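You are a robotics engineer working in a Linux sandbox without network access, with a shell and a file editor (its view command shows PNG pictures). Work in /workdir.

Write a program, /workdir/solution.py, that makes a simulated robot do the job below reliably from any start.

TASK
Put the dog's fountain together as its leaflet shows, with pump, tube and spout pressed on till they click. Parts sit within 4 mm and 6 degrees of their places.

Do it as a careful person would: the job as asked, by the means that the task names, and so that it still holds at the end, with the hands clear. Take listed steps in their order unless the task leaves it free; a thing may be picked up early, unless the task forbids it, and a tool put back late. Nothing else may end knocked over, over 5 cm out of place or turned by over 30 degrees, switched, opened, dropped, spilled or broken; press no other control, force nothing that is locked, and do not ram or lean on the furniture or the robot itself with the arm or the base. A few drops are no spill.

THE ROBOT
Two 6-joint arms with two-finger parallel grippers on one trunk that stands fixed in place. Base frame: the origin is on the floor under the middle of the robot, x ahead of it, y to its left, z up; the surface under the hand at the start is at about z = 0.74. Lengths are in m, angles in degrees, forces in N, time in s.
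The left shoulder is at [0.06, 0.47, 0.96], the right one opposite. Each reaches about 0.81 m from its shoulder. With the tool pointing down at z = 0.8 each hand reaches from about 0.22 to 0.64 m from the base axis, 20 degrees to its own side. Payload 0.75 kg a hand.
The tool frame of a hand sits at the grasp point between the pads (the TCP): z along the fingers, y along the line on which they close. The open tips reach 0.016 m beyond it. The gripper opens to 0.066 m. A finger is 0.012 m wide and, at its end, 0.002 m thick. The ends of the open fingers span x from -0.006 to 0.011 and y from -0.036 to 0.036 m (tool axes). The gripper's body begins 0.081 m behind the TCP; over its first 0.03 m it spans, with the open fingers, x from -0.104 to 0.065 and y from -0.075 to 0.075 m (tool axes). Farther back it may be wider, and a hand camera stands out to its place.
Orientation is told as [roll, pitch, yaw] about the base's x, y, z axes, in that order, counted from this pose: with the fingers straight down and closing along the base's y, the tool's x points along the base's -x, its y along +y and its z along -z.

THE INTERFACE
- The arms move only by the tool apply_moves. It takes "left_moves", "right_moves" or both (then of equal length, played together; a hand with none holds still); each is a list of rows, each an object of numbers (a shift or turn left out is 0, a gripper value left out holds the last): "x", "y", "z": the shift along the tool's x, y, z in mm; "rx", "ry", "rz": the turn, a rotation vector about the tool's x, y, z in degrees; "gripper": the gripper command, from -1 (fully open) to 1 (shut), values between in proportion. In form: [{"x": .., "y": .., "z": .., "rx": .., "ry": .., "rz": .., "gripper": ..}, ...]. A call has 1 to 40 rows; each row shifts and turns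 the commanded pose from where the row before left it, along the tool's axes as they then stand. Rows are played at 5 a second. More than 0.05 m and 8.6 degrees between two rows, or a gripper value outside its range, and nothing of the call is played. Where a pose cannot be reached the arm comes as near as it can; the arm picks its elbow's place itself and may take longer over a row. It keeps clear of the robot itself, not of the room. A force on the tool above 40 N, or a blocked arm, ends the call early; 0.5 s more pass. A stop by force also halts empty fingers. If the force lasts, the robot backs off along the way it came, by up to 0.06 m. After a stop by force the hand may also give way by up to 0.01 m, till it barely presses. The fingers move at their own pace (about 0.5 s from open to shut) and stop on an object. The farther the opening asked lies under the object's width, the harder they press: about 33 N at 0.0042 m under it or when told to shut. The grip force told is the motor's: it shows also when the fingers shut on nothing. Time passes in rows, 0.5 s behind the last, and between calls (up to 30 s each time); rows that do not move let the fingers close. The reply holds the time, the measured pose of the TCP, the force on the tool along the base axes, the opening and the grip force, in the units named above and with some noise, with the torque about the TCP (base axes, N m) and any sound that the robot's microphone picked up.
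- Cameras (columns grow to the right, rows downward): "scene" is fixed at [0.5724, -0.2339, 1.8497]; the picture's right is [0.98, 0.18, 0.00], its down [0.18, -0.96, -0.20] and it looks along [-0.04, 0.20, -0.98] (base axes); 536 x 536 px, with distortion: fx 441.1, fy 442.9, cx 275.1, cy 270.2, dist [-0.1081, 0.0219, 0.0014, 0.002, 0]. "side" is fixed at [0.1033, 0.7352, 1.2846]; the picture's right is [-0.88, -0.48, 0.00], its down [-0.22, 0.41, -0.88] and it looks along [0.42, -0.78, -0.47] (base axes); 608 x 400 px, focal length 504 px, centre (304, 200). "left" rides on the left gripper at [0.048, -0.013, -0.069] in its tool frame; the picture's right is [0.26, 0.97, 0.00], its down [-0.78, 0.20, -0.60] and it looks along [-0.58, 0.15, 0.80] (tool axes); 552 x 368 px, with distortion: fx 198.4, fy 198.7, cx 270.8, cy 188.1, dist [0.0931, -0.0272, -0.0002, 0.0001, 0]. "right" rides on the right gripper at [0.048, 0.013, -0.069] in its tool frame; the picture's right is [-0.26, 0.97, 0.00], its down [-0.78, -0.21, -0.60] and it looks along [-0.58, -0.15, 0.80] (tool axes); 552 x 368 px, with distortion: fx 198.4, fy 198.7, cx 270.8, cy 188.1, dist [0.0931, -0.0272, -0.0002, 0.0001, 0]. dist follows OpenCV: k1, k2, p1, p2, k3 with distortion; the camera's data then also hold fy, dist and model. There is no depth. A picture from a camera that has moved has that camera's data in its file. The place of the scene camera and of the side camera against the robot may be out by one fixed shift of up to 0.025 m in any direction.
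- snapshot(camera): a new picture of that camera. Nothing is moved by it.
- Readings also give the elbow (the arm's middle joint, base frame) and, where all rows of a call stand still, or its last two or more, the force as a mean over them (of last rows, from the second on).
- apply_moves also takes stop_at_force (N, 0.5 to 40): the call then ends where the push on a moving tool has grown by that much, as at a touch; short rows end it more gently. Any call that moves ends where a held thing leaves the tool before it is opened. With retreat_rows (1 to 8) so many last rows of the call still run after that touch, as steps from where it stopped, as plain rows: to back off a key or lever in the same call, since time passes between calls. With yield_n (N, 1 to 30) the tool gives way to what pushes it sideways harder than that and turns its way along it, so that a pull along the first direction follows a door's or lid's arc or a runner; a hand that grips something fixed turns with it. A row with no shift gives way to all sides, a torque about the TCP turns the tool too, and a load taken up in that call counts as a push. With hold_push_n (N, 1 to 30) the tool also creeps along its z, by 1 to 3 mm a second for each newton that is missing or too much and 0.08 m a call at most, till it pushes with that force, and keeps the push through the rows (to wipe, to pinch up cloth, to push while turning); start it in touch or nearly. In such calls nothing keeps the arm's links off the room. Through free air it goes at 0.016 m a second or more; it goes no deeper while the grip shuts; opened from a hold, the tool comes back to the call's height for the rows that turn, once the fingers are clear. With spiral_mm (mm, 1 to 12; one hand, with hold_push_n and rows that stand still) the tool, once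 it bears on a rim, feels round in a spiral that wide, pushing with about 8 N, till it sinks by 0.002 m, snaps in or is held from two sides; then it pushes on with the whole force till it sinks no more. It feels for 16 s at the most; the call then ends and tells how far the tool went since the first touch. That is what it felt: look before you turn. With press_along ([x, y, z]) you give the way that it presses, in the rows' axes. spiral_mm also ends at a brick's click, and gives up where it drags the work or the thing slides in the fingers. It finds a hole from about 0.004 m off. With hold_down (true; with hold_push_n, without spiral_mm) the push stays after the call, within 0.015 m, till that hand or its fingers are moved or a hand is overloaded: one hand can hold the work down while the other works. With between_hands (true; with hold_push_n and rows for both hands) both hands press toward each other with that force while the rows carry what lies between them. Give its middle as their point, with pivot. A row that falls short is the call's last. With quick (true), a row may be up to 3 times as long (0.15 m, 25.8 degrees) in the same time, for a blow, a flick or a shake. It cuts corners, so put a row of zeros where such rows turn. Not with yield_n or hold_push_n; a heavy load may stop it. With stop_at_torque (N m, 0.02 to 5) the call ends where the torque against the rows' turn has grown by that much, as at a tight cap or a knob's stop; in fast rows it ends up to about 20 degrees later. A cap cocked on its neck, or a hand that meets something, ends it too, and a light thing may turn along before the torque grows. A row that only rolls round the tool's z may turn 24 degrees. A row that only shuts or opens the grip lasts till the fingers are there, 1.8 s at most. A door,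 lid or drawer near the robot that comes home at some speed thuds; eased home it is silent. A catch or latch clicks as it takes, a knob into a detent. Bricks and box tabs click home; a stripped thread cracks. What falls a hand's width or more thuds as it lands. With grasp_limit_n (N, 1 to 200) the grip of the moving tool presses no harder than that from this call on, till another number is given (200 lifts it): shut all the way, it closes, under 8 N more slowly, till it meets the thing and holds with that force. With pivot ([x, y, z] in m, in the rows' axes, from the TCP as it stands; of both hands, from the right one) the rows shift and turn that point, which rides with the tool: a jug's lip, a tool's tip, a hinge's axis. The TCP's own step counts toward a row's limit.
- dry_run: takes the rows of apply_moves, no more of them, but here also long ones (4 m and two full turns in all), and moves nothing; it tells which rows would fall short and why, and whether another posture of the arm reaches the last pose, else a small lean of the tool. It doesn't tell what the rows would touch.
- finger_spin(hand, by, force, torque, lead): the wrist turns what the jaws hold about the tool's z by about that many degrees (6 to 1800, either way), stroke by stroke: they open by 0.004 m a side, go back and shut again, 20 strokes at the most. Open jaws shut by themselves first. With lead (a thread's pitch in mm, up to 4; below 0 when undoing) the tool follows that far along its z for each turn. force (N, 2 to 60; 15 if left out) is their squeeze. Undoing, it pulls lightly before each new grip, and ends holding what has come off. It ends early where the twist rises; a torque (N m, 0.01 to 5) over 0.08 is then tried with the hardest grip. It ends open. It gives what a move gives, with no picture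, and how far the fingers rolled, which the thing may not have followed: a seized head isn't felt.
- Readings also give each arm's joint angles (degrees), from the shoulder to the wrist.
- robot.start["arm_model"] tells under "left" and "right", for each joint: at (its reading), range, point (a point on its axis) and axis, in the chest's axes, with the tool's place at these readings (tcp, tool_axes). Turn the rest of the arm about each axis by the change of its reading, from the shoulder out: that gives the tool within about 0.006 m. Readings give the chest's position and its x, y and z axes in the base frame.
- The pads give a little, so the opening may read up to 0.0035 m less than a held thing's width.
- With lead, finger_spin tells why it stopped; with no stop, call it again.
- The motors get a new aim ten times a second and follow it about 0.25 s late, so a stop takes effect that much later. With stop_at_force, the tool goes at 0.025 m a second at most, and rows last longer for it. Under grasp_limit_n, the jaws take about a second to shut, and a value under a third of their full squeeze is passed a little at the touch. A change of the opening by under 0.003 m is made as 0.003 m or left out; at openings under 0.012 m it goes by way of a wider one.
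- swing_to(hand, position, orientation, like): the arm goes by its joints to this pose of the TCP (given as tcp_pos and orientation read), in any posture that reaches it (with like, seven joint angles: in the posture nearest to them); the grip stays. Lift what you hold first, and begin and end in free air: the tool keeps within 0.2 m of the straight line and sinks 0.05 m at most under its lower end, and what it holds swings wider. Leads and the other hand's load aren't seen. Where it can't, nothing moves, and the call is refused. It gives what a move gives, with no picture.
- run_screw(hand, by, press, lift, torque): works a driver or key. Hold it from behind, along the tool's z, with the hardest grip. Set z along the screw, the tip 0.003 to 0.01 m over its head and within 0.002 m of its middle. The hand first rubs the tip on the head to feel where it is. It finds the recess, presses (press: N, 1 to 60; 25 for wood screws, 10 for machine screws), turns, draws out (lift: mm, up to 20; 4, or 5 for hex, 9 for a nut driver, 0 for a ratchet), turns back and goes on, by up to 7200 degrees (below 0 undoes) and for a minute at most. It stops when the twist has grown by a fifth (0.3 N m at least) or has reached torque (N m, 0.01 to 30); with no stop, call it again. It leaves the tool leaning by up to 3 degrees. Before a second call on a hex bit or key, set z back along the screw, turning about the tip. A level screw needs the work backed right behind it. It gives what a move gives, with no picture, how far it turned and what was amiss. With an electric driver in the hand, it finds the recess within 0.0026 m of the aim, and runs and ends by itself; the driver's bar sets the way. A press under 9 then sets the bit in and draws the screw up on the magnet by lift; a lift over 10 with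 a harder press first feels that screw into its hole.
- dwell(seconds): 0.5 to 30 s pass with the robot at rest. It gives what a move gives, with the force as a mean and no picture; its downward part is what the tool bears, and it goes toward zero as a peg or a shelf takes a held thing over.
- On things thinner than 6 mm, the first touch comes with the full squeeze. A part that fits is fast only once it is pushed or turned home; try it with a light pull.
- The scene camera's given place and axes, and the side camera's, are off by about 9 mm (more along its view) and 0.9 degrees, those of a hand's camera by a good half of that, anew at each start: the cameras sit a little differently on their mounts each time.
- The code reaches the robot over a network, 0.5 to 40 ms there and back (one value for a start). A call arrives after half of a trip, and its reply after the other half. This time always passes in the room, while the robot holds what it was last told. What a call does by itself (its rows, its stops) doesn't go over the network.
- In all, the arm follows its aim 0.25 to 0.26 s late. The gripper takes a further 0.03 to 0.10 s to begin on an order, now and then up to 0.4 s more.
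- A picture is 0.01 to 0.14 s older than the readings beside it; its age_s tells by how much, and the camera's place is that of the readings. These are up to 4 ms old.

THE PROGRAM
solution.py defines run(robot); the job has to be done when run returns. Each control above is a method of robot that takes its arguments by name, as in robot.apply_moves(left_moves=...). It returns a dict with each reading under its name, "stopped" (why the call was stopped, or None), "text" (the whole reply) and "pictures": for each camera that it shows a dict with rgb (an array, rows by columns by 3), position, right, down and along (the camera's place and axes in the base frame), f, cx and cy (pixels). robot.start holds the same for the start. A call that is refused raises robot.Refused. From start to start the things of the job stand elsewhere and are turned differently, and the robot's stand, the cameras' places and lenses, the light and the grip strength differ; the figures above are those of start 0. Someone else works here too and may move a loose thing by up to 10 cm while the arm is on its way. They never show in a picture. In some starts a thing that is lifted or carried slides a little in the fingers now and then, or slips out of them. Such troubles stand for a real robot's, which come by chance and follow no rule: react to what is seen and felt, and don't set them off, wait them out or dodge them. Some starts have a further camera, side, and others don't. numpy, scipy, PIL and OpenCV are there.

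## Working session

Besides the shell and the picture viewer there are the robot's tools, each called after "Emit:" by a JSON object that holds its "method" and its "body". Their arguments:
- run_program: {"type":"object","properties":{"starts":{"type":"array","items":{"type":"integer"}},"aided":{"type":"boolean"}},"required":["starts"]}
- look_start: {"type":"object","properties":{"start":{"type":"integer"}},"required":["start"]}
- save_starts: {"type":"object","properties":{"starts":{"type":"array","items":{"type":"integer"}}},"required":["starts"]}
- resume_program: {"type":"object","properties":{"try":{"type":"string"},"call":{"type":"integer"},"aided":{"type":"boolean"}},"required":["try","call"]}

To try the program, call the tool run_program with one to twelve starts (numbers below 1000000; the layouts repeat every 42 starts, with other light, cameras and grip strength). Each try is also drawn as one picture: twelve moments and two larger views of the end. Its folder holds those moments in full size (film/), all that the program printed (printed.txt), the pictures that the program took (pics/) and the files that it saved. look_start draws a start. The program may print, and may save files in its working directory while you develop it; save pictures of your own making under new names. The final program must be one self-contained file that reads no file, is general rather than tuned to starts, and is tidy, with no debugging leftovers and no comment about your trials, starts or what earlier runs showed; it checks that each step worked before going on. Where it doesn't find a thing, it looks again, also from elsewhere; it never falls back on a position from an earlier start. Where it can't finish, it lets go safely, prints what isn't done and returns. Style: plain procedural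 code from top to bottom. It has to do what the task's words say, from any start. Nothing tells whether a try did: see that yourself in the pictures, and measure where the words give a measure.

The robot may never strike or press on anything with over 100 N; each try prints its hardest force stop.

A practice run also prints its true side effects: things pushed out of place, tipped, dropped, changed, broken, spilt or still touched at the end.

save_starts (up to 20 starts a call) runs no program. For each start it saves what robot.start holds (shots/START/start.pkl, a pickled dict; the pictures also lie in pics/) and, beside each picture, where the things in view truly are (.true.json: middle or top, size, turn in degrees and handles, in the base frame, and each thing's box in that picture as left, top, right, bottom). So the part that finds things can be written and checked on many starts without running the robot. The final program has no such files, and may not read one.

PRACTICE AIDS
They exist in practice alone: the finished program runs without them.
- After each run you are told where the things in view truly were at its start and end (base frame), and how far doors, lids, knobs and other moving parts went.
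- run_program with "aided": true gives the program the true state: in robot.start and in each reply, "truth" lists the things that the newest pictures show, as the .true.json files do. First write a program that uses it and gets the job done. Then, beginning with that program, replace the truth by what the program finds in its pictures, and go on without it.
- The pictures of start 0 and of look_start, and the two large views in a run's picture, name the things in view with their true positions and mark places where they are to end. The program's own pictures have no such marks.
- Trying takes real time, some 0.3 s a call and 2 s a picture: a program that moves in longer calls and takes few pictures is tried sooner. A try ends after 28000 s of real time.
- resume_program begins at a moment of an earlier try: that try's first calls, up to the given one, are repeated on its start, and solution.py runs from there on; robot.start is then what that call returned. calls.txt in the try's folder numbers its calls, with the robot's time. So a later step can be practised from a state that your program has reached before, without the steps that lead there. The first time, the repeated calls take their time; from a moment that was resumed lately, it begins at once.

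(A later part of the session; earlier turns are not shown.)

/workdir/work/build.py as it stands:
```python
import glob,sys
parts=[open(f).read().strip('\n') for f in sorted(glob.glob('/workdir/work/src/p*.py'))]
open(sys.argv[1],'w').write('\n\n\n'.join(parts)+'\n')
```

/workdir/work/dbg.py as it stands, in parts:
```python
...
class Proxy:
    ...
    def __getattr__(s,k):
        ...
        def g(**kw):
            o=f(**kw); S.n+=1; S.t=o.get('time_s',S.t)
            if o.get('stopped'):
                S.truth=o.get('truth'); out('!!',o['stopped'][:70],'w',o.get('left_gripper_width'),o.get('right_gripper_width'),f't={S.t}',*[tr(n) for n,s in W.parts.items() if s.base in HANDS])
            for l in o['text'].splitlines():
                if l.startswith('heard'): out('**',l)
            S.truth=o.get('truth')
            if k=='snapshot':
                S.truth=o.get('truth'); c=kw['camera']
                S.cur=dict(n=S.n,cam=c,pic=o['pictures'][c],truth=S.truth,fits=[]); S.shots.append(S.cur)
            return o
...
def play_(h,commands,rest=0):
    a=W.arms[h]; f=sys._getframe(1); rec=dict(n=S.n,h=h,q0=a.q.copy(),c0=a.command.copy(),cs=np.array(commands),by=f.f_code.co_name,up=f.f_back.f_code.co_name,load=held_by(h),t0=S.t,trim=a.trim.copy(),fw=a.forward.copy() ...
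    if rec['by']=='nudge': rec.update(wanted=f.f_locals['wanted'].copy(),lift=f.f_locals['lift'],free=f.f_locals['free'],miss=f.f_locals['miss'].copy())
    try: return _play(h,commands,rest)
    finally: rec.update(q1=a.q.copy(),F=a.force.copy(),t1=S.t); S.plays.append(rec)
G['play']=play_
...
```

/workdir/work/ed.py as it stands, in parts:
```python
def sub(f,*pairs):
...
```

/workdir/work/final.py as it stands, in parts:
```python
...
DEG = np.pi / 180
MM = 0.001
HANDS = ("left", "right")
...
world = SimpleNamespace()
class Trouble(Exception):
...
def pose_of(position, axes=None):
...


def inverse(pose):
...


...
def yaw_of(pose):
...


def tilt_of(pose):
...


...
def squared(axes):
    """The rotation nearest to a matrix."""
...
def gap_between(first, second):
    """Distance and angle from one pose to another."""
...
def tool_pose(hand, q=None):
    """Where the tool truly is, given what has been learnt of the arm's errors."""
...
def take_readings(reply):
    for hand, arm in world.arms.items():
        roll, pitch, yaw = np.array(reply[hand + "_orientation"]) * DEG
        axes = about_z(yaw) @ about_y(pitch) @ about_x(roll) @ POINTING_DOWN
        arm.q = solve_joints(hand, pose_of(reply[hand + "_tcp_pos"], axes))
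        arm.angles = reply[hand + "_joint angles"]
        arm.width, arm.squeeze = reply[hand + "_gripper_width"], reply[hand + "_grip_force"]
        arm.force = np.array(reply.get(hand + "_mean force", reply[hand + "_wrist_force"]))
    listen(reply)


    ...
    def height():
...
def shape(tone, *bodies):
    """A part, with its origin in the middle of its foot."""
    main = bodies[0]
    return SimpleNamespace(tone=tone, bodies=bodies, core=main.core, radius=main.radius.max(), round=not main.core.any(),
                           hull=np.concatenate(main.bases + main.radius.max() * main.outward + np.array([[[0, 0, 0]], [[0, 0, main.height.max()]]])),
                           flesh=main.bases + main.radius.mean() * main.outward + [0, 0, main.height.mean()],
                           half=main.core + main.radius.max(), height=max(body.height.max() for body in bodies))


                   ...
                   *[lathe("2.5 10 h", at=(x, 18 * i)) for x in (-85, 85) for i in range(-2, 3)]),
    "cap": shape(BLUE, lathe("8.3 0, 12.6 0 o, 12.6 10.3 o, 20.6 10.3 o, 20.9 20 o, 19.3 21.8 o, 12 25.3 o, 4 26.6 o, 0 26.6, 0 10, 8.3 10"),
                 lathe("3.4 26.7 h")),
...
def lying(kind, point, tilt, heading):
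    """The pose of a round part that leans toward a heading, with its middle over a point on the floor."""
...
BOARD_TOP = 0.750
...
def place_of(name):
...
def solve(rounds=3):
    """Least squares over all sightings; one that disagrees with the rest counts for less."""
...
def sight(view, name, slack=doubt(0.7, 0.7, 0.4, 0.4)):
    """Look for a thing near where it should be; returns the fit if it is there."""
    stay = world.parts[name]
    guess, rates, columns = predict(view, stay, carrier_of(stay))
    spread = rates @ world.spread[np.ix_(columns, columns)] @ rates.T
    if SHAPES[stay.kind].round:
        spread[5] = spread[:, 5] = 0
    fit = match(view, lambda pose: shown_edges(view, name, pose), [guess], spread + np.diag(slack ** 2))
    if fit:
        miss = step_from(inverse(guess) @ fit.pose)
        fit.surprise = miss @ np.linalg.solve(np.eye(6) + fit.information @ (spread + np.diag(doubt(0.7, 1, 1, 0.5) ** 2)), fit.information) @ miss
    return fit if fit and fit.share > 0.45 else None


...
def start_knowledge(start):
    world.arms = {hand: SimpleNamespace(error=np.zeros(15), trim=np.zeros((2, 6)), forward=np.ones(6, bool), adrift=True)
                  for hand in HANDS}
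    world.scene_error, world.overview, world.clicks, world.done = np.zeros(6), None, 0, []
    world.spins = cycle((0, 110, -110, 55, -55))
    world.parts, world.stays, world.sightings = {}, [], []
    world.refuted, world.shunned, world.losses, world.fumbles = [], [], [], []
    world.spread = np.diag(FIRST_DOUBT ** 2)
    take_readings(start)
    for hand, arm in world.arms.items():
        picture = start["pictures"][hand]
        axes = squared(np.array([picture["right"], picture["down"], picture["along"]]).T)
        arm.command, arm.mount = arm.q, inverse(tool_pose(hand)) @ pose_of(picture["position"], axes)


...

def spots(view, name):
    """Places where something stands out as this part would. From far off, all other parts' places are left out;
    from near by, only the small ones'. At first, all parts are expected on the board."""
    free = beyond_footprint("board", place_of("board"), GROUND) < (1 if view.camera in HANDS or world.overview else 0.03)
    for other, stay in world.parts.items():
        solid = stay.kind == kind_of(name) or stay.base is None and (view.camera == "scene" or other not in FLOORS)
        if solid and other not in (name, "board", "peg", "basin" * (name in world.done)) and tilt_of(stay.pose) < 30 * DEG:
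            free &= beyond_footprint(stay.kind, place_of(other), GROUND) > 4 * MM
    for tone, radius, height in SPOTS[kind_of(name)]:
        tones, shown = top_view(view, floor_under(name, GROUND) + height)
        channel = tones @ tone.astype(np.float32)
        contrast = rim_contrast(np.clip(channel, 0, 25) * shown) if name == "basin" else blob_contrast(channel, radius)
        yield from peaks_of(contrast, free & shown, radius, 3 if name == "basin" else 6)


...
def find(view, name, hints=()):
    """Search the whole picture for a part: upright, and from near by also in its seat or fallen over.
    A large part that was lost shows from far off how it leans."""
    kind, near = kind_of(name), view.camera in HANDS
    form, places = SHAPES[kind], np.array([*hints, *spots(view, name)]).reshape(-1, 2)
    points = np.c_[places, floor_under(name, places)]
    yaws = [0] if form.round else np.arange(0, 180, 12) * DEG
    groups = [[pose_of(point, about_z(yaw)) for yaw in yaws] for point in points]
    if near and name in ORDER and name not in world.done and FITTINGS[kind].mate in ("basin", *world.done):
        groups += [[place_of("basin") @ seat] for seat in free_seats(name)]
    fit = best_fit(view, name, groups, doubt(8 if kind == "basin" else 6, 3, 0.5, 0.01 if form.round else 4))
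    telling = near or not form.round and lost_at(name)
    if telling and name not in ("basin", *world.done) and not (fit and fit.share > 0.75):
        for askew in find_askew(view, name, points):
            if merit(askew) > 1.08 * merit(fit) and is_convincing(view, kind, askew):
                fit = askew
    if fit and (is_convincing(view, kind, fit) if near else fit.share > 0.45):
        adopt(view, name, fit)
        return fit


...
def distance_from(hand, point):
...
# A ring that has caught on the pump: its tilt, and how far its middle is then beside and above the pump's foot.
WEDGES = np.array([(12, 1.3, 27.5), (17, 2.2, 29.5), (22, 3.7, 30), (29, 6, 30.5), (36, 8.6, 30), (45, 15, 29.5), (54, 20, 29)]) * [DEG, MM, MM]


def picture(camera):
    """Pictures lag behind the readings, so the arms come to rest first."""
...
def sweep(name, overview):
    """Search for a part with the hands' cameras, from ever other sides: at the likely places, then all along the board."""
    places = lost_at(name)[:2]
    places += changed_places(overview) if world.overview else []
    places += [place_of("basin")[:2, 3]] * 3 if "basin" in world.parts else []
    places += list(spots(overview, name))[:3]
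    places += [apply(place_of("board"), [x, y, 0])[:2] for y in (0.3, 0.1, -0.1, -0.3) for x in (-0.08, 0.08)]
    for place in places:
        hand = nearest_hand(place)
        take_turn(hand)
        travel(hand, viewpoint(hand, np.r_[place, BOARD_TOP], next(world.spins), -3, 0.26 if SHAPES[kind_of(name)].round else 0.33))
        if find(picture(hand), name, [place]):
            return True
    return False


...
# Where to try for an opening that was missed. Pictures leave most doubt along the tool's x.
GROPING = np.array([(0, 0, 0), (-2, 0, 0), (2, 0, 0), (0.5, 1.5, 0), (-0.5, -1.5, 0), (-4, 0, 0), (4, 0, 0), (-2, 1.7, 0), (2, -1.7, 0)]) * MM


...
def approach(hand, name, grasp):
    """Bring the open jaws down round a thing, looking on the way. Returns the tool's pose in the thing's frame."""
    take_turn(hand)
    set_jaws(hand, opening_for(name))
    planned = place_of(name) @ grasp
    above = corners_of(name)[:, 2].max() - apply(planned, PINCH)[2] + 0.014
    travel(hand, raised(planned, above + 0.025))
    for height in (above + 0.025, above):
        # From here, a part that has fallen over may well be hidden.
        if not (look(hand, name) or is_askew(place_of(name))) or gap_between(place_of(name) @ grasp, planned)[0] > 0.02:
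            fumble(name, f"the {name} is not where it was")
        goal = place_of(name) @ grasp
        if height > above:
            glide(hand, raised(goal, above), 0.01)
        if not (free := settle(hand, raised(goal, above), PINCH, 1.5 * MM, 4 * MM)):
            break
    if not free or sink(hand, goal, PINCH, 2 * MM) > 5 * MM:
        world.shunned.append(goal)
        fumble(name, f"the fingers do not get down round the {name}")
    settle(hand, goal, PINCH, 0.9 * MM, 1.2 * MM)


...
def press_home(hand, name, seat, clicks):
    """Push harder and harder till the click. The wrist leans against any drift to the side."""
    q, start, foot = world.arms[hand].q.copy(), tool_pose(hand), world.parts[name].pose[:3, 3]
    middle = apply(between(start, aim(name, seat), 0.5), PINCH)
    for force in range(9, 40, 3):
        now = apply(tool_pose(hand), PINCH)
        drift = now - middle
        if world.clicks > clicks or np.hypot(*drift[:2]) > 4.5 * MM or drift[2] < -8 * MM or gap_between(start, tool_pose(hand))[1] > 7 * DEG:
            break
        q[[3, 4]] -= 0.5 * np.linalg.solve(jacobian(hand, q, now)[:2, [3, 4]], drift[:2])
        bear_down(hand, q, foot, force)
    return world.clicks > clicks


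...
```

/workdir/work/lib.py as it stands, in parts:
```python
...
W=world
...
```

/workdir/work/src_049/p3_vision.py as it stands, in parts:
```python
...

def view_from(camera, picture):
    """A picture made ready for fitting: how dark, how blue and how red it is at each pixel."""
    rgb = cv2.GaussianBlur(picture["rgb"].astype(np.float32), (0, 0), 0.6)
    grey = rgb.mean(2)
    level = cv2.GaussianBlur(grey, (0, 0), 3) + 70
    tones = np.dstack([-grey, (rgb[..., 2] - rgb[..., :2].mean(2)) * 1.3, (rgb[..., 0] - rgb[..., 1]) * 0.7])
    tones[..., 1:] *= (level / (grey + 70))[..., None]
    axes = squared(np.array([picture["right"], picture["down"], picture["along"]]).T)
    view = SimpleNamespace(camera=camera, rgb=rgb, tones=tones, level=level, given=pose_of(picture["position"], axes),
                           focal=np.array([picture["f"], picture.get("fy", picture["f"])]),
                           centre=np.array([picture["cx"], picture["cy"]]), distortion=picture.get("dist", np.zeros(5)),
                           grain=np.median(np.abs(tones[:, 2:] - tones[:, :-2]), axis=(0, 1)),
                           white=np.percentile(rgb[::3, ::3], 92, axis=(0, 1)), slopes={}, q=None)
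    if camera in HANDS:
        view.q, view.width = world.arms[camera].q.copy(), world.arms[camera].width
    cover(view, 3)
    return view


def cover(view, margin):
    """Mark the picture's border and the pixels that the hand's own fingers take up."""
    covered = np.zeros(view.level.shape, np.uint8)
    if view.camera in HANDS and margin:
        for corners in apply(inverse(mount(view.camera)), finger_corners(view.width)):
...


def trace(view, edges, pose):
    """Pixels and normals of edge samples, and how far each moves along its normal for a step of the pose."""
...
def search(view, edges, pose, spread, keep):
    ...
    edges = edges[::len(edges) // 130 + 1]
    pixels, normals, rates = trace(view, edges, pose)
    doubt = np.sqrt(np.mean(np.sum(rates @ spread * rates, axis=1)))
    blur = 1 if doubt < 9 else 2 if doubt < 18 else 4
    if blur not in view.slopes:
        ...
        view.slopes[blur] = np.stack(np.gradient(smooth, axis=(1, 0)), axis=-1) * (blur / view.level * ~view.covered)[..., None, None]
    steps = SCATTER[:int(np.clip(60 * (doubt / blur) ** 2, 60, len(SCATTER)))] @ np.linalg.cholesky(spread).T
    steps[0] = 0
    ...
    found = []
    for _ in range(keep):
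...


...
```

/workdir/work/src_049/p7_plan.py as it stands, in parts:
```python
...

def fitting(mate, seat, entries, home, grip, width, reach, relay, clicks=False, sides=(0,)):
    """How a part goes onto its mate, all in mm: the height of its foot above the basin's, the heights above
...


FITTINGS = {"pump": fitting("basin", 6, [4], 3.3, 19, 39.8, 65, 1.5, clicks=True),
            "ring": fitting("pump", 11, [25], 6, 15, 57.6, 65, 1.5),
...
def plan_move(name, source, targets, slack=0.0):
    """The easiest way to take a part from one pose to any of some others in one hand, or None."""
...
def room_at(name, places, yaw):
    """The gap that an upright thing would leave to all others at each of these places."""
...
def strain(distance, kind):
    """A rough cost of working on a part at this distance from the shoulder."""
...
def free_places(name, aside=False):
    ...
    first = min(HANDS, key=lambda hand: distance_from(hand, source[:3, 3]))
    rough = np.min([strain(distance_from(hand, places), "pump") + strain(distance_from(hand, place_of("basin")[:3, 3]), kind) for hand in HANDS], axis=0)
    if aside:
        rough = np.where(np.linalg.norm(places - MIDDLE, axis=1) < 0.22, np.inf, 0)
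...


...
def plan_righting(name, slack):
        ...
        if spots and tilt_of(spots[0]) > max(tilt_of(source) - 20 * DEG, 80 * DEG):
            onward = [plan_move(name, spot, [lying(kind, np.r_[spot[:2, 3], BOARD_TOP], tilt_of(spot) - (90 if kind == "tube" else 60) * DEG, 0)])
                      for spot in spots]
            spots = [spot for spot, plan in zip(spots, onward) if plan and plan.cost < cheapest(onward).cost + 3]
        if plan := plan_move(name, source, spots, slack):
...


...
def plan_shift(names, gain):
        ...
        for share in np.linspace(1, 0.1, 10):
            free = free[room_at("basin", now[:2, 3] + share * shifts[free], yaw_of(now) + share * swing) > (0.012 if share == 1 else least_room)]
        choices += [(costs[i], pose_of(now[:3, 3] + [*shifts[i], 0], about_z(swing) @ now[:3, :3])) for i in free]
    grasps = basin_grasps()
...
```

```bash
cd /workdir/work; cat > e.py <<'EOF'
from ed import *
import re
sub('p1','''        arm.force = np.array(reply.get(hand + "_mean force", reply[hand + "_wrist_force"]))
''','')
sub('p2','''    main = bodies[0]
    return SimpleNamespace(tone=tone, bodies=bodies, core=main.core, radius=main.radius.max(), round=not main.core.any(),
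                           hull=np.concatenate(main.bases + main.radius.max() * main.outward + np.array([[[0, 0, 0]], [[0, 0, main.height.max()]]])),
''','''    main = bodies[0]
    outline = main.bases + main.radius.max() * main.outward
    return SimpleNamespace(tone=tone, bodies=bodies, core=main.core, radius=main.radius.max(), round=not main.core.any(),
                           hull=np.concatenate([outline, outline + [0, 0, main.height.max()]]),
''','''19.3 21.8 o, 12 25.3 o, 4 26.6 o, 0 26.6, 0 10, 8.3 10"),''','''19.3 21.8 o, 12 25.3 o, 4 26.6 o, "
                             "0 26.6, 0 10, 8.3 10"),''')
s=open('src/p3_vision.py').read()
a=s.index('def view_from'); b=s.index('def cover(')
s=s[:a]+s[a:b].replace('(camera, picture)','(camera, shot)').replace('picture["','shot["').replace('picture.get','shot.get')+s[b:]
s=s.replace('''    pixels, normals, rates = trace(view, edges, pose)
    doubt = np.sqrt(np.mean(np.sum(rates @ spread * rates, axis=1)))
    blur = 1 if doubt < 9 else 2 if doubt < 18 else 4''','''    _, normals, rates = trace(view, edges, pose)
    wander = np.sqrt(np.mean(np.sum(rates @ spread * rates, axis=1)))
    blur = 1 if wander < 9 else 2 if wander < 18 else 4''').replace('60 * (doubt / blur)','60 * (wander / blur)')
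open('src/p3_vision.py','w').write(s)
sub('p4','''        fit.surprise = miss @ np.linalg.solve(np.eye(6) + fit.information @ (spread + np.diag(doubt(0.7, 1, 1, 0.5) ** 2)), fit.information) @ miss
''','''        spread += np.diag(doubt(0.7, 1, 1, 0.5) ** 2)
        fit.surprise = miss @ np.linalg.solve(np.eye(6) + fit.information @ spread, fit.information) @ miss
''','''        picture = start["pictures"][hand]
        axes = squared(np.array([picture["right"], picture["down"], picture["along"]]).T)
        arm.command, arm.mount = arm.q, inverse(tool_pose(hand)) @ pose_of(picture["position"], axes)''',
'''        arm.command, arm.mount = arm.q, inverse(tool_pose(hand)) @ given_pose(start["pictures"][hand])''',
'''    cover(view, 3)
    return fit
''','''    cover(view, 3)
''')
sub('p3','''def view_from(''','''def given_pose(shot):
    """Where the robot takes a picture's camera to be."""
    return pose_of(shot["position"], squared(np.array([shot["right"], shot["down"], shot["along"]]).T))


def view_from(''','''    axes = squared(np.array([shot["right"], shot["down"], shot["along"]]).T)
    view =''','''    view =''','given=pose_of(shot["position"], axes),','given=given_pose(shot),')
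sub('p5','def spots(view, name):','def likely_places(view, name):','*spots(view, name)','*likely_places(view, name)')
sub('p8','list(spots(overview, name))','list(likely_places(overview, name))',
'''(29, 6, 30.5), (36, 8.6, 30), (45''','''(29, 6, 30.5),
                   (36, 8.6, 30), (45''')
s=open('src/p7_plan.py').read()
s=s.replace('def fitting(mate','def goes_on(mate').replace('": fitting("','": goes_on("')
open('src/p7_plan.py','w').write(s)
sub('p7','''    rough = np.min([strain(distance_from(hand, places), "pump") + strain(distance_from(hand, place_of("basin")[:3, 3]), kind) for hand in HANDS], axis=0)
''','''    basin = place_of("basin")[:3, 3]
    rough = np.min([strain(distance_from(hand, places), "pump") + strain(distance_from(hand, basin), kind) for hand in HANDS], axis=0)
''','''            onward = [plan_move(name, spot, [lying(kind, np.r_[spot[:2, 3], BOARD_TOP], tilt_of(spot) - (90 if kind == "tube" else 60) * DEG, 0)])
                      for spot in spots]
''','''            tilt = tilt_of(spots[0]) - (90 if kind == "tube" else 60) * DEG
            onward = [plan_move(name, spot, [lying(kind, np.r_[spot[:2, 3], BOARD_TOP], tilt, 0)]) for spot in spots]
''','''            free = free[room_at("basin", now[:2, 3] + share * shifts[free], yaw_of(now) + share * swing) > (0.012 if share == 1 else least_room)]
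''','''            room = room_at("basin", now[:2, 3] + share * shifts[free], yaw_of(now) + share * swing)
            free = free[room > (0.012 if share == 1 else least_room)]
''')
sub('p9','''(-0.5, -1.5, 0), (-4, 0, 0),''','''(-0.5, -1.5, 0),
                    (-4, 0, 0),''',
'''looking on the way. Returns the tool's pose in the thing's frame."""''','''looking on the way."""''',
'''        if world.clicks > clicks or np.hypot(*drift[:2]) > 4.5 * MM or drift[2] < -8 * MM or gap_between(start, tool_pose(hand))[1] > 7 * DEG:
''','''        astray = np.hypot(*drift[:2]) > 4.5 * MM or drift[2] < -8 * MM or gap_between(start, tool_pose(hand))[1] > 7 * DEG
        if world.clicks > clicks or astray:
''')
sub('dbg.py',"            S.truth=o.get('truth')\n            if k=='snapshot':","            S.truth=o.get('truth')\n            for h in HANDS:\n                if h+'_wrist_force' in o: W.arms[h].force=np.array(o.get(h+'_mean force',o[h+'_wrist_force']))\n            if k=='snapshot':",
"F=a.force.copy()","F=np.array(getattr(a,'force',0))")
EOF
python3 e.py && python3 -c "import lib; print('ok')" && python3 build.py final.py && awk 'length>140' final.py; diff -r src src_049 | grep -c '^[<>]'; sed -n '/^def askew_places/,/^def plan_stroke/p' src/p7_plan.py
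```

```text
ok
82
def askew_places(name):
    """Sets of poses at the free places: upright, then leaning ever more. A tube that does not stand, lies."""
    kind, spots = kind_of(name), free_places(name)
    yield spots
    for tilt in () if not SHAPES[kind].round else (90,) if kind == "tube" else (15, 30, 45, 60, 75, 90, 100, 145, 180):
        yield [lying(kind, spot[:3, 3], tilt * DEG, heading) for spot in spots[:3] for heading in HEADINGS[::3]]


def plan_righting(name, slack):
    """The way to a free place that leaves a fallen part the most upright, or else best placed for that."""
    kind, source = kind_of(name), place_of(name)
    if not any(np.isfinite(grasp_costs(hand, name, source, grasps_of(name, source), slack)).any() for hand in HANDS):
        return None
    for spots in askew_places(name):
        if spots and tilt_of(spots[0]) > max(tilt_of(source) - 20 * DEG, 80 * DEG):
            tilt = tilt_of(spots[0]) - (90 if kind == "tube" else 60) * DEG
            onward = [plan_move(name, spot, [lying(kind, np.r_[spot[:2, 3], BOARD_TOP], tilt, 0)]) for spot in spots]
            spots = [spot for spot, plan in zip(spots, onward) if plan and plan.cost < cheapest(onward).cost + 3]
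        if plan := plan_move(name, source, spots, slack):
            return plan
    return None


def plan_stroke(hand):
```

Emit:
{"method": "run_program", "body": {"starts": [84,86,88,90,92,94,97,99,103,107], "aided": true}}

```text
start 84: the program ran to its end; ended at 1941 s after 966 calls; force stops 0; side effects: none; picture: runs/049_start84/film.png
truly, at the start (base frame, m): fountain basin middle [0.563, -0.058, 0.787], turned -107.0 degrees; foam ring middle [0.33, -0.198, 0.761], turned 147.0 degrees; filter tray middle [0.608, 0.203, 0.762], turned 133.0 degrees; carbon filter middle [0.443, 0.308, 0.757], turned -114.0 degrees; carbon filter middle [0.383, 0.138, 0.757], turned -155.0 degrees; drinking plate middle [0.609, -0.341, 0.762], turned -114.0 degrees; water pump middle [0.388, 0.044, 0.77], turned -92.0 degrees; riser tube middle [0.381, -0.131, 0.788], turned -92.0 degrees; spout cap middle [0.435, -0.269, 0.763], turned 14.0 degrees; beige work board middle [0.484, -0.05, 0.749], turned -92.0 degrees
truly, at the end (base frame, m): fountain basin middle [0.379, 0.021, 0.787], turned -47.0 degrees; foam ring middle [0.38, 0.022, 0.772], turned -165.0 degrees; filter tray middle [0.379, 0.022, 0.808], turned 133.0 degrees; carbon filter middle [0.341, 0.064, 0.807], turned -170.0 degrees; carbon filter middle [0.418, -0.018, 0.807], turned -173.0 degrees; drinking plate middle [0.38, 0.022, 0.83], turned -47.0 degrees; water pump middle [0.379, 0.021, 0.776], turned -14.0 degrees; riser tube middle [0.379, 0.021, 0.824], turned -11.0 degrees; spout cap middle [0.379, 0.021, 0.864], turned 38.0 degrees; folded blue shorts middle [0.462, 0.645, 0.764], turned -89.0 degrees; folded grey shorts middle [0.454, 0.642, 0.748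], turned -91.0 degrees
truly, parts that move: laundry light switch turns from -7 (shut) to 7 (open) degrees: 7 at the start, 7 to 7 on the way, 7 at the end
Trouble: the pump is not where it was.
Trouble: the ring has slipped in the fingers.
The fountain is put together.

start 86: the program ran to its end; ended at 696 s after 590 calls; force stops 0; side effects: none; picture: runs/049_start86/film.png
truly, at the start (base frame, m): fountain basin middle [0.637, -0.204, 0.787], turned 109.0 degrees; foam ring middle [0.373, -0.387, 0.761], turned 24.0 degrees; filter tray middle [0.642, 0.173, 0.762], turned 29.0 degrees; carbon filter middle [0.545, 0.002, 0.757], turned -64.0 degrees; carbon filter middle [0.464, 0.141, 0.757], turned 141.0 degrees; drinking plate middle [0.611, -0.484, 0.762], turned 99.0 degrees; water pump middle [0.427, -0.033, 0.77], turned 149.0 degrees; riser tube middle [0.428, -0.231, 0.788], turned -95.0 degrees; spout cap middle [0.367, -0.21, 0.763], turned -107.0 degrees; beige work board middle [0.535, -0.155, 0.749], turned -95.0 degrees
truly, at the end (base frame, m): fountain basin middle [0.585, -0.218, 0.787], turned 107.0 degrees; foam ring middle [0.586, -0.218, 0.772], turned 40.0 degrees; filter tray middle [0.586, -0.218, 0.808], turned -73.0 degrees; carbon filter middle [0.57, -0.164, 0.807], turned -17.0 degrees; carbon filter middle [0.604, -0.271, 0.807], turned 137.0 degrees; drinking plate middle [0.586, -0.217, 0.83], turned 107.0 degrees; water pump middle [0.585, -0.218, 0.776], turned 118.0 degrees; riser tube middle [0.585, -0.218, 0.824], turned -95.0 degrees; spout cap middle [0.585, -0.218, 0.864], turned -121.0 degrees; folded blue shorts middle [0.512, 0.595, 0.764], turned -89.0 degrees; folded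 grey shorts middle [0.504, 0.592, 0.748], turned -91.0 degrees
Trouble: the second filter is not where it was.
The fountain is put together.

start 88: the program ran to its end; ended at 999 s after 907 calls; force stops 0; side effects: none; picture: runs/049_start88/film.png
truly, at the start (base frame, m): fountain basin middle [0.558, -0.011, 0.787], turned 78.0 degrees; foam ring middle [0.342, -0.011, 0.761], turned -55.0 degrees; filter tray middle [0.596, 0.277, 0.762], turned 163.0 degrees; carbon filter middle [0.443, 0.321, 0.757], turned 97.0 degrees; carbon filter middle [0.379, 0.129, 0.757], turned -6.0 degrees; drinking plate middle [0.558, -0.301, 0.762], turned -117.0 degrees; water pump middle [0.464, 0.151, 0.77], turned -68.0 degrees; riser tube middle [0.37, -0.095, 0.788], turned -93.0 degrees; spout cap middle [0.314, -0.196, 0.763], turned 55.0 degrees; beige work board middle [0.474, -0.015, 0.749], turned -93.0 degrees
truly, at the end (base frame, m): fountain basin middle [0.465, 0.009, 0.787], turned 52.0 degrees; foam ring middle [0.464, 0.009, 0.772], turned -101.0 degrees; filter tray middle [0.466, 0.008, 0.808], turned 51.0 degrees; carbon filter middle [0.501, 0.051, 0.807], turned 30.0 degrees; carbon filter middle [0.431, -0.037, 0.807], turned -54.0 degrees; drinking plate middle [0.465, 0.009, 0.83], turned -127.0 degrees; water pump middle [0.465, 0.009, 0.776], turned -97.0 degrees; riser tube middle [0.465, 0.009, 0.824], turned -133.0 degrees; spout cap middle [0.465, 0.009, 0.864], turned 78.0 degrees; folded blue shorts middle [0.462, 0.745, 0.764], turned -89.0 degrees; folded grey shorts middle [0.454, 0.742, 0.748], turned -91.0 degrees
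Trouble: the plate does not go in.
Trouble: the plate does not go in.
The fountain is put together.

start 90: the program ran to its end; ended at 495 s after 421 calls; force stops 0; side effects: none; picture: runs/049_start90/film.png
truly, at the start (base frame, m): fountain basin middle [0.603, -0.22, 0.787], turned -171.0 degrees; foam ring middle [0.406, -0.562, 0.761], turned 131.0 degrees; filter tray middle [0.567, 0.004, 0.762], turned -153.0 degrees; carbon filter middle [0.36, 0.054, 0.757], turned -53.0 degrees; carbon filter middle [0.336, -0.057, 0.757], turned -44.0 degrees; drinking plate middle [0.571, -0.529, 0.762], turned 108.0 degrees; water pump middle [0.34, -0.176, 0.77], turned 115.0 degrees; riser tube middle [0.369, -0.364, 0.788], turned -89.0 degrees; spout cap middle [0.326, -0.306, 0.763], turned 180.0 degrees; beige work board middle [0.469, -0.278, 0.749], turned -89.0 degrees
truly, at the end (base frame, m): fountain basin middle [0.604, -0.219, 0.787], turned -171.0 degrees; foam ring middle [0.604, -0.22, 0.772], turned 153.0 degrees; filter tray middle [0.606, -0.22, 0.808], turned -172.0 degrees; carbon filter middle [0.662, -0.212, 0.807], turned -83.0 degrees; carbon filter middle [0.551, -0.228, 0.807], turned -56.0 degrees; drinking plate middle [0.605, -0.219, 0.83], turned -170.0 degrees; water pump middle [0.604, -0.219, 0.776], turned 88.0 degrees; riser tube middle [0.604, -0.219, 0.824], turned -82.0 degrees; spout cap middle [0.604, -0.219, 0.864], turned 159.0 degrees; folded blue shorts middle [0.462, 0.445, 0.764], turned -89.0 degrees; folded grey shorts middle [0.454, 0.442, 0.748], turned -91.0 degrees; beige work board middle [0.469, -0.278, 0.749], turned -89.0 degrees
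The fountain is put together.

start 92: the program ran to its end; ended at 601 s after 498 calls; force stops 0; side effects: none; picture: runs/049_start92/film.png
truly, at the start (base frame, m): fountain basin middle [0.554, -0.013, 0.787], turned -10.0 degrees; foam ring middle [0.378, 0.075, 0.761], turned 28.0 degrees; filter tray middle [0.574, 0.325, 0.762], turned 76.0 degrees; carbon filter middle [0.357, 0.346, 0.757], turned -128.0 degrees; carbon filter middle [0.435, 0.195, 0.757], turned 71.0 degrees; drinking plate middle [0.531, -0.323, 0.762], turned 89.0 degrees; water pump middle [0.43, 0.342, 0.77], turned 1.0 degrees; riser tube middle [0.377, -0.097, 0.788], turned -89.0 degrees; spout cap middle [0.39, -0.168, 0.763], turned 136.0 degrees; beige work board middle [0.476, -0.01, 0.749], turned -89.0 degrees
truly, at the end (base frame, m): fountain basin middle [0.367, 0.025, 0.787], turned -3.0 degrees; foam ring middle [0.368, 0.025, 0.772], turned 36.0 degrees; filter tray middle [0.368, 0.024, 0.808], turned -3.0 degrees; carbon filter middle [0.312, 0.027, 0.807], turned -159.0 degrees; carbon filter middle [0.424, 0.021, 0.807], turned 68.0 degrees; drinking plate middle [0.367, 0.025, 0.83], turned 178.0 degrees; water pump middle [0.367, 0.025, 0.776], turned 4.0 degrees; riser tube middle [0.367, 0.025, 0.824], turned -68.0 degrees; spout cap middle [0.367, 0.025, 0.864], turned 155.0 degrees; folded blue shorts middle [0.412, 0.745, 0.764], turned -89.0 degrees; folded grey shorts middle [0.404, 0.742, 0.748], turned -91.0 degrees
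truly, parts that move: laundry light switch turns from -7 (shut) to 7 (open) degrees: 7 at the start, 7 to 7 on the way, 7 at the end
The fountain is put together.

start 94: the program ran to its end; ended at 646 s after 522 calls; force stops 0; side effects: none; picture: runs/049_start94/film.png
truly, at the start (base frame, m): fountain basin middle [0.524, -0.013, 0.787], turned -9.0 degrees; foam ring middle [0.336, -0.025, 0.761], turned 73.0 degrees; filter tray middle [0.511, 0.251, 0.762], turned 142.0 degrees; carbon filter middle [0.289, 0.338, 0.757], turned -35.0 degrees; carbon filter middle [0.33, 0.241, 0.757], turned -96.0 degrees; drinking plate middle [0.552, -0.308, 0.762], turned 60.0 degrees; water pump middle [0.304, 0.151, 0.77], turned 107.0 degrees; riser tube middle [0.321, -0.125, 0.788], turned -90.0 degrees; spout cap middle [0.383, -0.304, 0.763], turned -16.0 degrees; beige work board middle [0.421, -0.04, 0.749], turned -90.0 degrees
truly, at the end (base frame, m): fountain basin middle [0.373, 0.02, 0.787], turned -31.0 degrees; foam ring middle [0.373, 0.02, 0.772], turned 60.0 degrees; filter tray middle [0.372, 0.018, 0.808], turned 148.0 degrees; carbon filter middle [0.324, 0.047, 0.807], turned -93.0 degrees; carbon filter middle [0.42, -0.012, 0.807], turned -128.0 degrees; drinking plate middle [0.373, 0.02, 0.83], turned 148.0 degrees; water pump middle [0.373, 0.02, 0.776], turned 113.0 degrees; riser tube middle [0.373, 0.02, 0.824], turned -63.0 degrees; spout cap middle [0.373, 0.02, 0.864], turned 22.0 degrees; folded blue shorts middle [0.412, 0.695, 0.764], turned -89.0 degrees; folded grey shorts middle [0.404, 0.692, 0.748], turned -91.0 degrees
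Trouble: the left arm stopped in row 4 (left hand): the held thing left the tool; the commanded pose is now the measured one.
Trouble: the right arm stopped in row 5 (right hand): the held thing left the tool; the commanded pose is now the measured one.
The fountain is put together.

start 97: the program ran to its end; ended at 639 s after 545 calls; force stops 0; side effects: none; picture: runs/049_start97/film.png
truly, at the start (base frame, m): fountain basin middle [0.604, 0.053, 0.787], turned -161.0 degrees; foam ring middle [0.532, -0.105, 0.761], turned -46.0 degrees; filter tray middle [0.602, 0.305, 0.762], turned 47.0 degrees; carbon filter middle [0.397, 0.313, 0.757], turned 149.0 degrees; carbon filter middle [0.375, 0.173, 0.757], turned -149.0 degrees; drinking plate middle [0.594, -0.313, 0.762], turned -63.0 degrees; water pump middle [0.371, 0.1, 0.77], turned -90.0 degrees; riser tube middle [0.371, -0.075, 0.788], turned -90.0 degrees; spout cap middle [0.345, -0.155, 0.763], turned -84.0 degrees; beige work board middle [0.471, 0.01, 0.749], turned -90.0 degrees
truly, at the end (base frame, m): fountain basin middle [0.434, -0.002, 0.787], turned 139.0 degrees; foam ring middle [0.433, -0.001, 0.772], turned -55.0 degrees; filter tray middle [0.435, -0.003, 0.808], turned -41.0 degrees; carbon filter middle [0.393, 0.034, 0.807], turned 158.0 degrees; carbon filter middle [0.477, -0.04, 0.807], turned -151.0 degrees; drinking plate middle [0.435, -0.002, 0.83], turned -41.0 degrees; water pump middle [0.434, -0.002, 0.776], turned -142.0 degrees; riser tube middle [0.434, -0.002, 0.824], turned -97.0 degrees; spout cap middle [0.434, -0.002, 0.864], turned -85.0 degrees; folded blue shorts middle [0.462, 0.745, 0.764], turned -89.0 degrees
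truly, parts that move: laundry light switch turns from -7 (shut) to 7 (open) degrees: 7 at the start, 7 to 7 on the way, 7 at the end
The fountain is put together.

start 99: the program ran to its end; ended at 536 s after 441 calls; force stops 0; side effects: none; picture: runs/049_start99/film.png
truly, at the start (base frame, m): fountain basin middle [0.55, 0.106, 0.787], turned -104.0 degrees; foam ring middle [0.33, 0.038, 0.761], turned -103.0 degrees; filter tray middle [0.523, 0.326, 0.762], turned 171.0 degrees; carbon filter middle [0.355, 0.375, 0.757], turned -93.0 degrees; carbon filter middle [0.304, 0.281, 0.757], turned 36.0 degrees; drinking plate middle [0.525, -0.172, 0.762], turned -29.0 degrees; water pump middle [0.323, 0.155, 0.77], turned -89.0 degrees; riser tube middle [0.325, -0.02, 0.788], turned -89.0 degrees; spout cap middle [0.318, -0.227, 0.763], turned 80.0 degrees; beige work board middle [0.424, 0.066, 0.749], turned -89.0 degrees
truly, at the end (base frame, m): fountain basin middle [0.39, 0.046, 0.787], turned -57.0 degrees; foam ring middle [0.39, 0.045, 0.772], turned -5.0 degrees; filter tray middle [0.391, 0.045, 0.808], turned 123.0 degrees; carbon filter middle [0.361, 0.091, 0.807], turned -129.0 degrees; carbon filter middle [0.422, -0.003, 0.807], turned 10.0 degrees; drinking plate middle [0.391, 0.046, 0.83], turned -58.0 degrees; water pump middle [0.39, 0.046, 0.776], turned -26.0 degrees; riser tube middle [0.39, 0.046, 0.824], turned -20.0 degrees; spout cap middle [0.39, 0.046, 0.864], turned 94.0 degrees; folded blue shorts middle [0.412, 0.795, 0.764], turned -89.0 degrees
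The fountain is put together.

start 103: the program ran to its end; ended at 638 s after 526 calls; force stops 0; side effects: none; picture: runs/049_start103/film.png
truly, at the start (base frame, m): fountain basin middle [0.531, -0.062, 0.787], turned 86.0 degrees; foam ring middle [0.331, -0.042, 0.761], turned -49.0 degrees; filter tray middle [0.556, 0.315, 0.762], turned -159.0 degrees; carbon filter middle [0.349, 0.303, 0.757], turned -148.0 degrees; carbon filter middle [0.36, 0.15, 0.757], turned 26.0 degrees; drinking plate middle [0.541, -0.315, 0.762], turned 151.0 degrees; water pump middle [0.595, 0.15, 0.77], turned 71.0 degrees; riser tube middle [0.362, -0.113, 0.788], turned -92.0 degrees; spout cap middle [0.364, 0.042, 0.763], turned -22.0 degrees; beige work board middle [0.466, -0.032, 0.749], turned -92.0 degrees
truly, at the end (base frame, m): fountain basin middle [0.476, 0.018, 0.787], turned 74.0 degrees; foam ring middle [0.475, 0.018, 0.772], turned -87.0 degrees; filter tray middle [0.476, 0.017, 0.808], turned 74.0 degrees; carbon filter middle [0.492, 0.07, 0.807], turned -175.0 degrees; carbon filter middle [0.461, -0.037, 0.807], turned 11.0 degrees; drinking plate middle [0.476, 0.018, 0.83], turned -106.0 degrees; water pump middle [0.476, 0.018, 0.776], turned 114.0 degrees; riser tube middle [0.476, 0.018, 0.824], turned -109.0 degrees; spout cap middle [0.476, 0.018, 0.864], turned -26.0 degrees; folded blue shorts middle [0.412, 0.745, 0.764], turned -89.0 degrees; folded grey shorts middle [0.404, 0.742, 0.748], turned -91.0 degrees
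The fountain is put together.

start 107: the program ran to its end; ended at 683 s after 590 calls; force stops 0; side effects: none; picture: runs/049_start107/film.png
truly, at the start (base frame, m): fountain basin middle [0.608, 0.043, 0.787], turned -100.0 degrees; foam ring middle [0.364, 0.077, 0.761], turned -10.0 degrees; filter tray middle [0.584, 0.279, 0.762], turned 20.0 degrees; carbon filter middle [0.373, 0.405, 0.757], turned 96.0 degrees; carbon filter middle [0.391, 0.252, 0.757], turned 74.0 degrees; drinking plate middle [0.486, -0.226, 0.762], turned 51.0 degrees; water pump middle [0.359, 0.162, 0.77], turned -1.0 degrees; riser tube middle [0.365, -0.053, 0.788], turned -89.0 degrees; spout cap middle [0.316, -0.21, 0.763], turned -45.0 degrees; beige work board middle [0.464, 0.033, 0.749], turned -89.0 degrees
truly, at the end (base frame, m): fountain basin middle [0.438, 0.076, 0.787], turned -69.0 degrees; foam ring middle [0.438, 0.075, 0.772], turned 15.0 degrees; filter tray middle [0.439, 0.076, 0.808], turned -69.0 degrees; carbon filter middle [0.42, 0.128, 0.807], turned 81.0 degrees; carbon filter middle [0.459, 0.023, 0.807], turned 66.0 degrees; drinking plate middle [0.439, 0.077, 0.83], turned 111.0 degrees; water pump middle [0.438, 0.076, 0.776], turned 32.0 degrees; riser tube middle [0.438, 0.076, 0.824], turned -53.0 degrees; spout cap middle [0.438, 0.076, 0.864], turned 62.0 degrees; folded blue shorts middle [0.462, 0.745, 0.764], turned -89.0 degrees; folded grey shorts middle [0.454, 0.742, 0.748], turned -91.0 degrees
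Trouble: the first filter is not where it was.
The fountain is put together.
```

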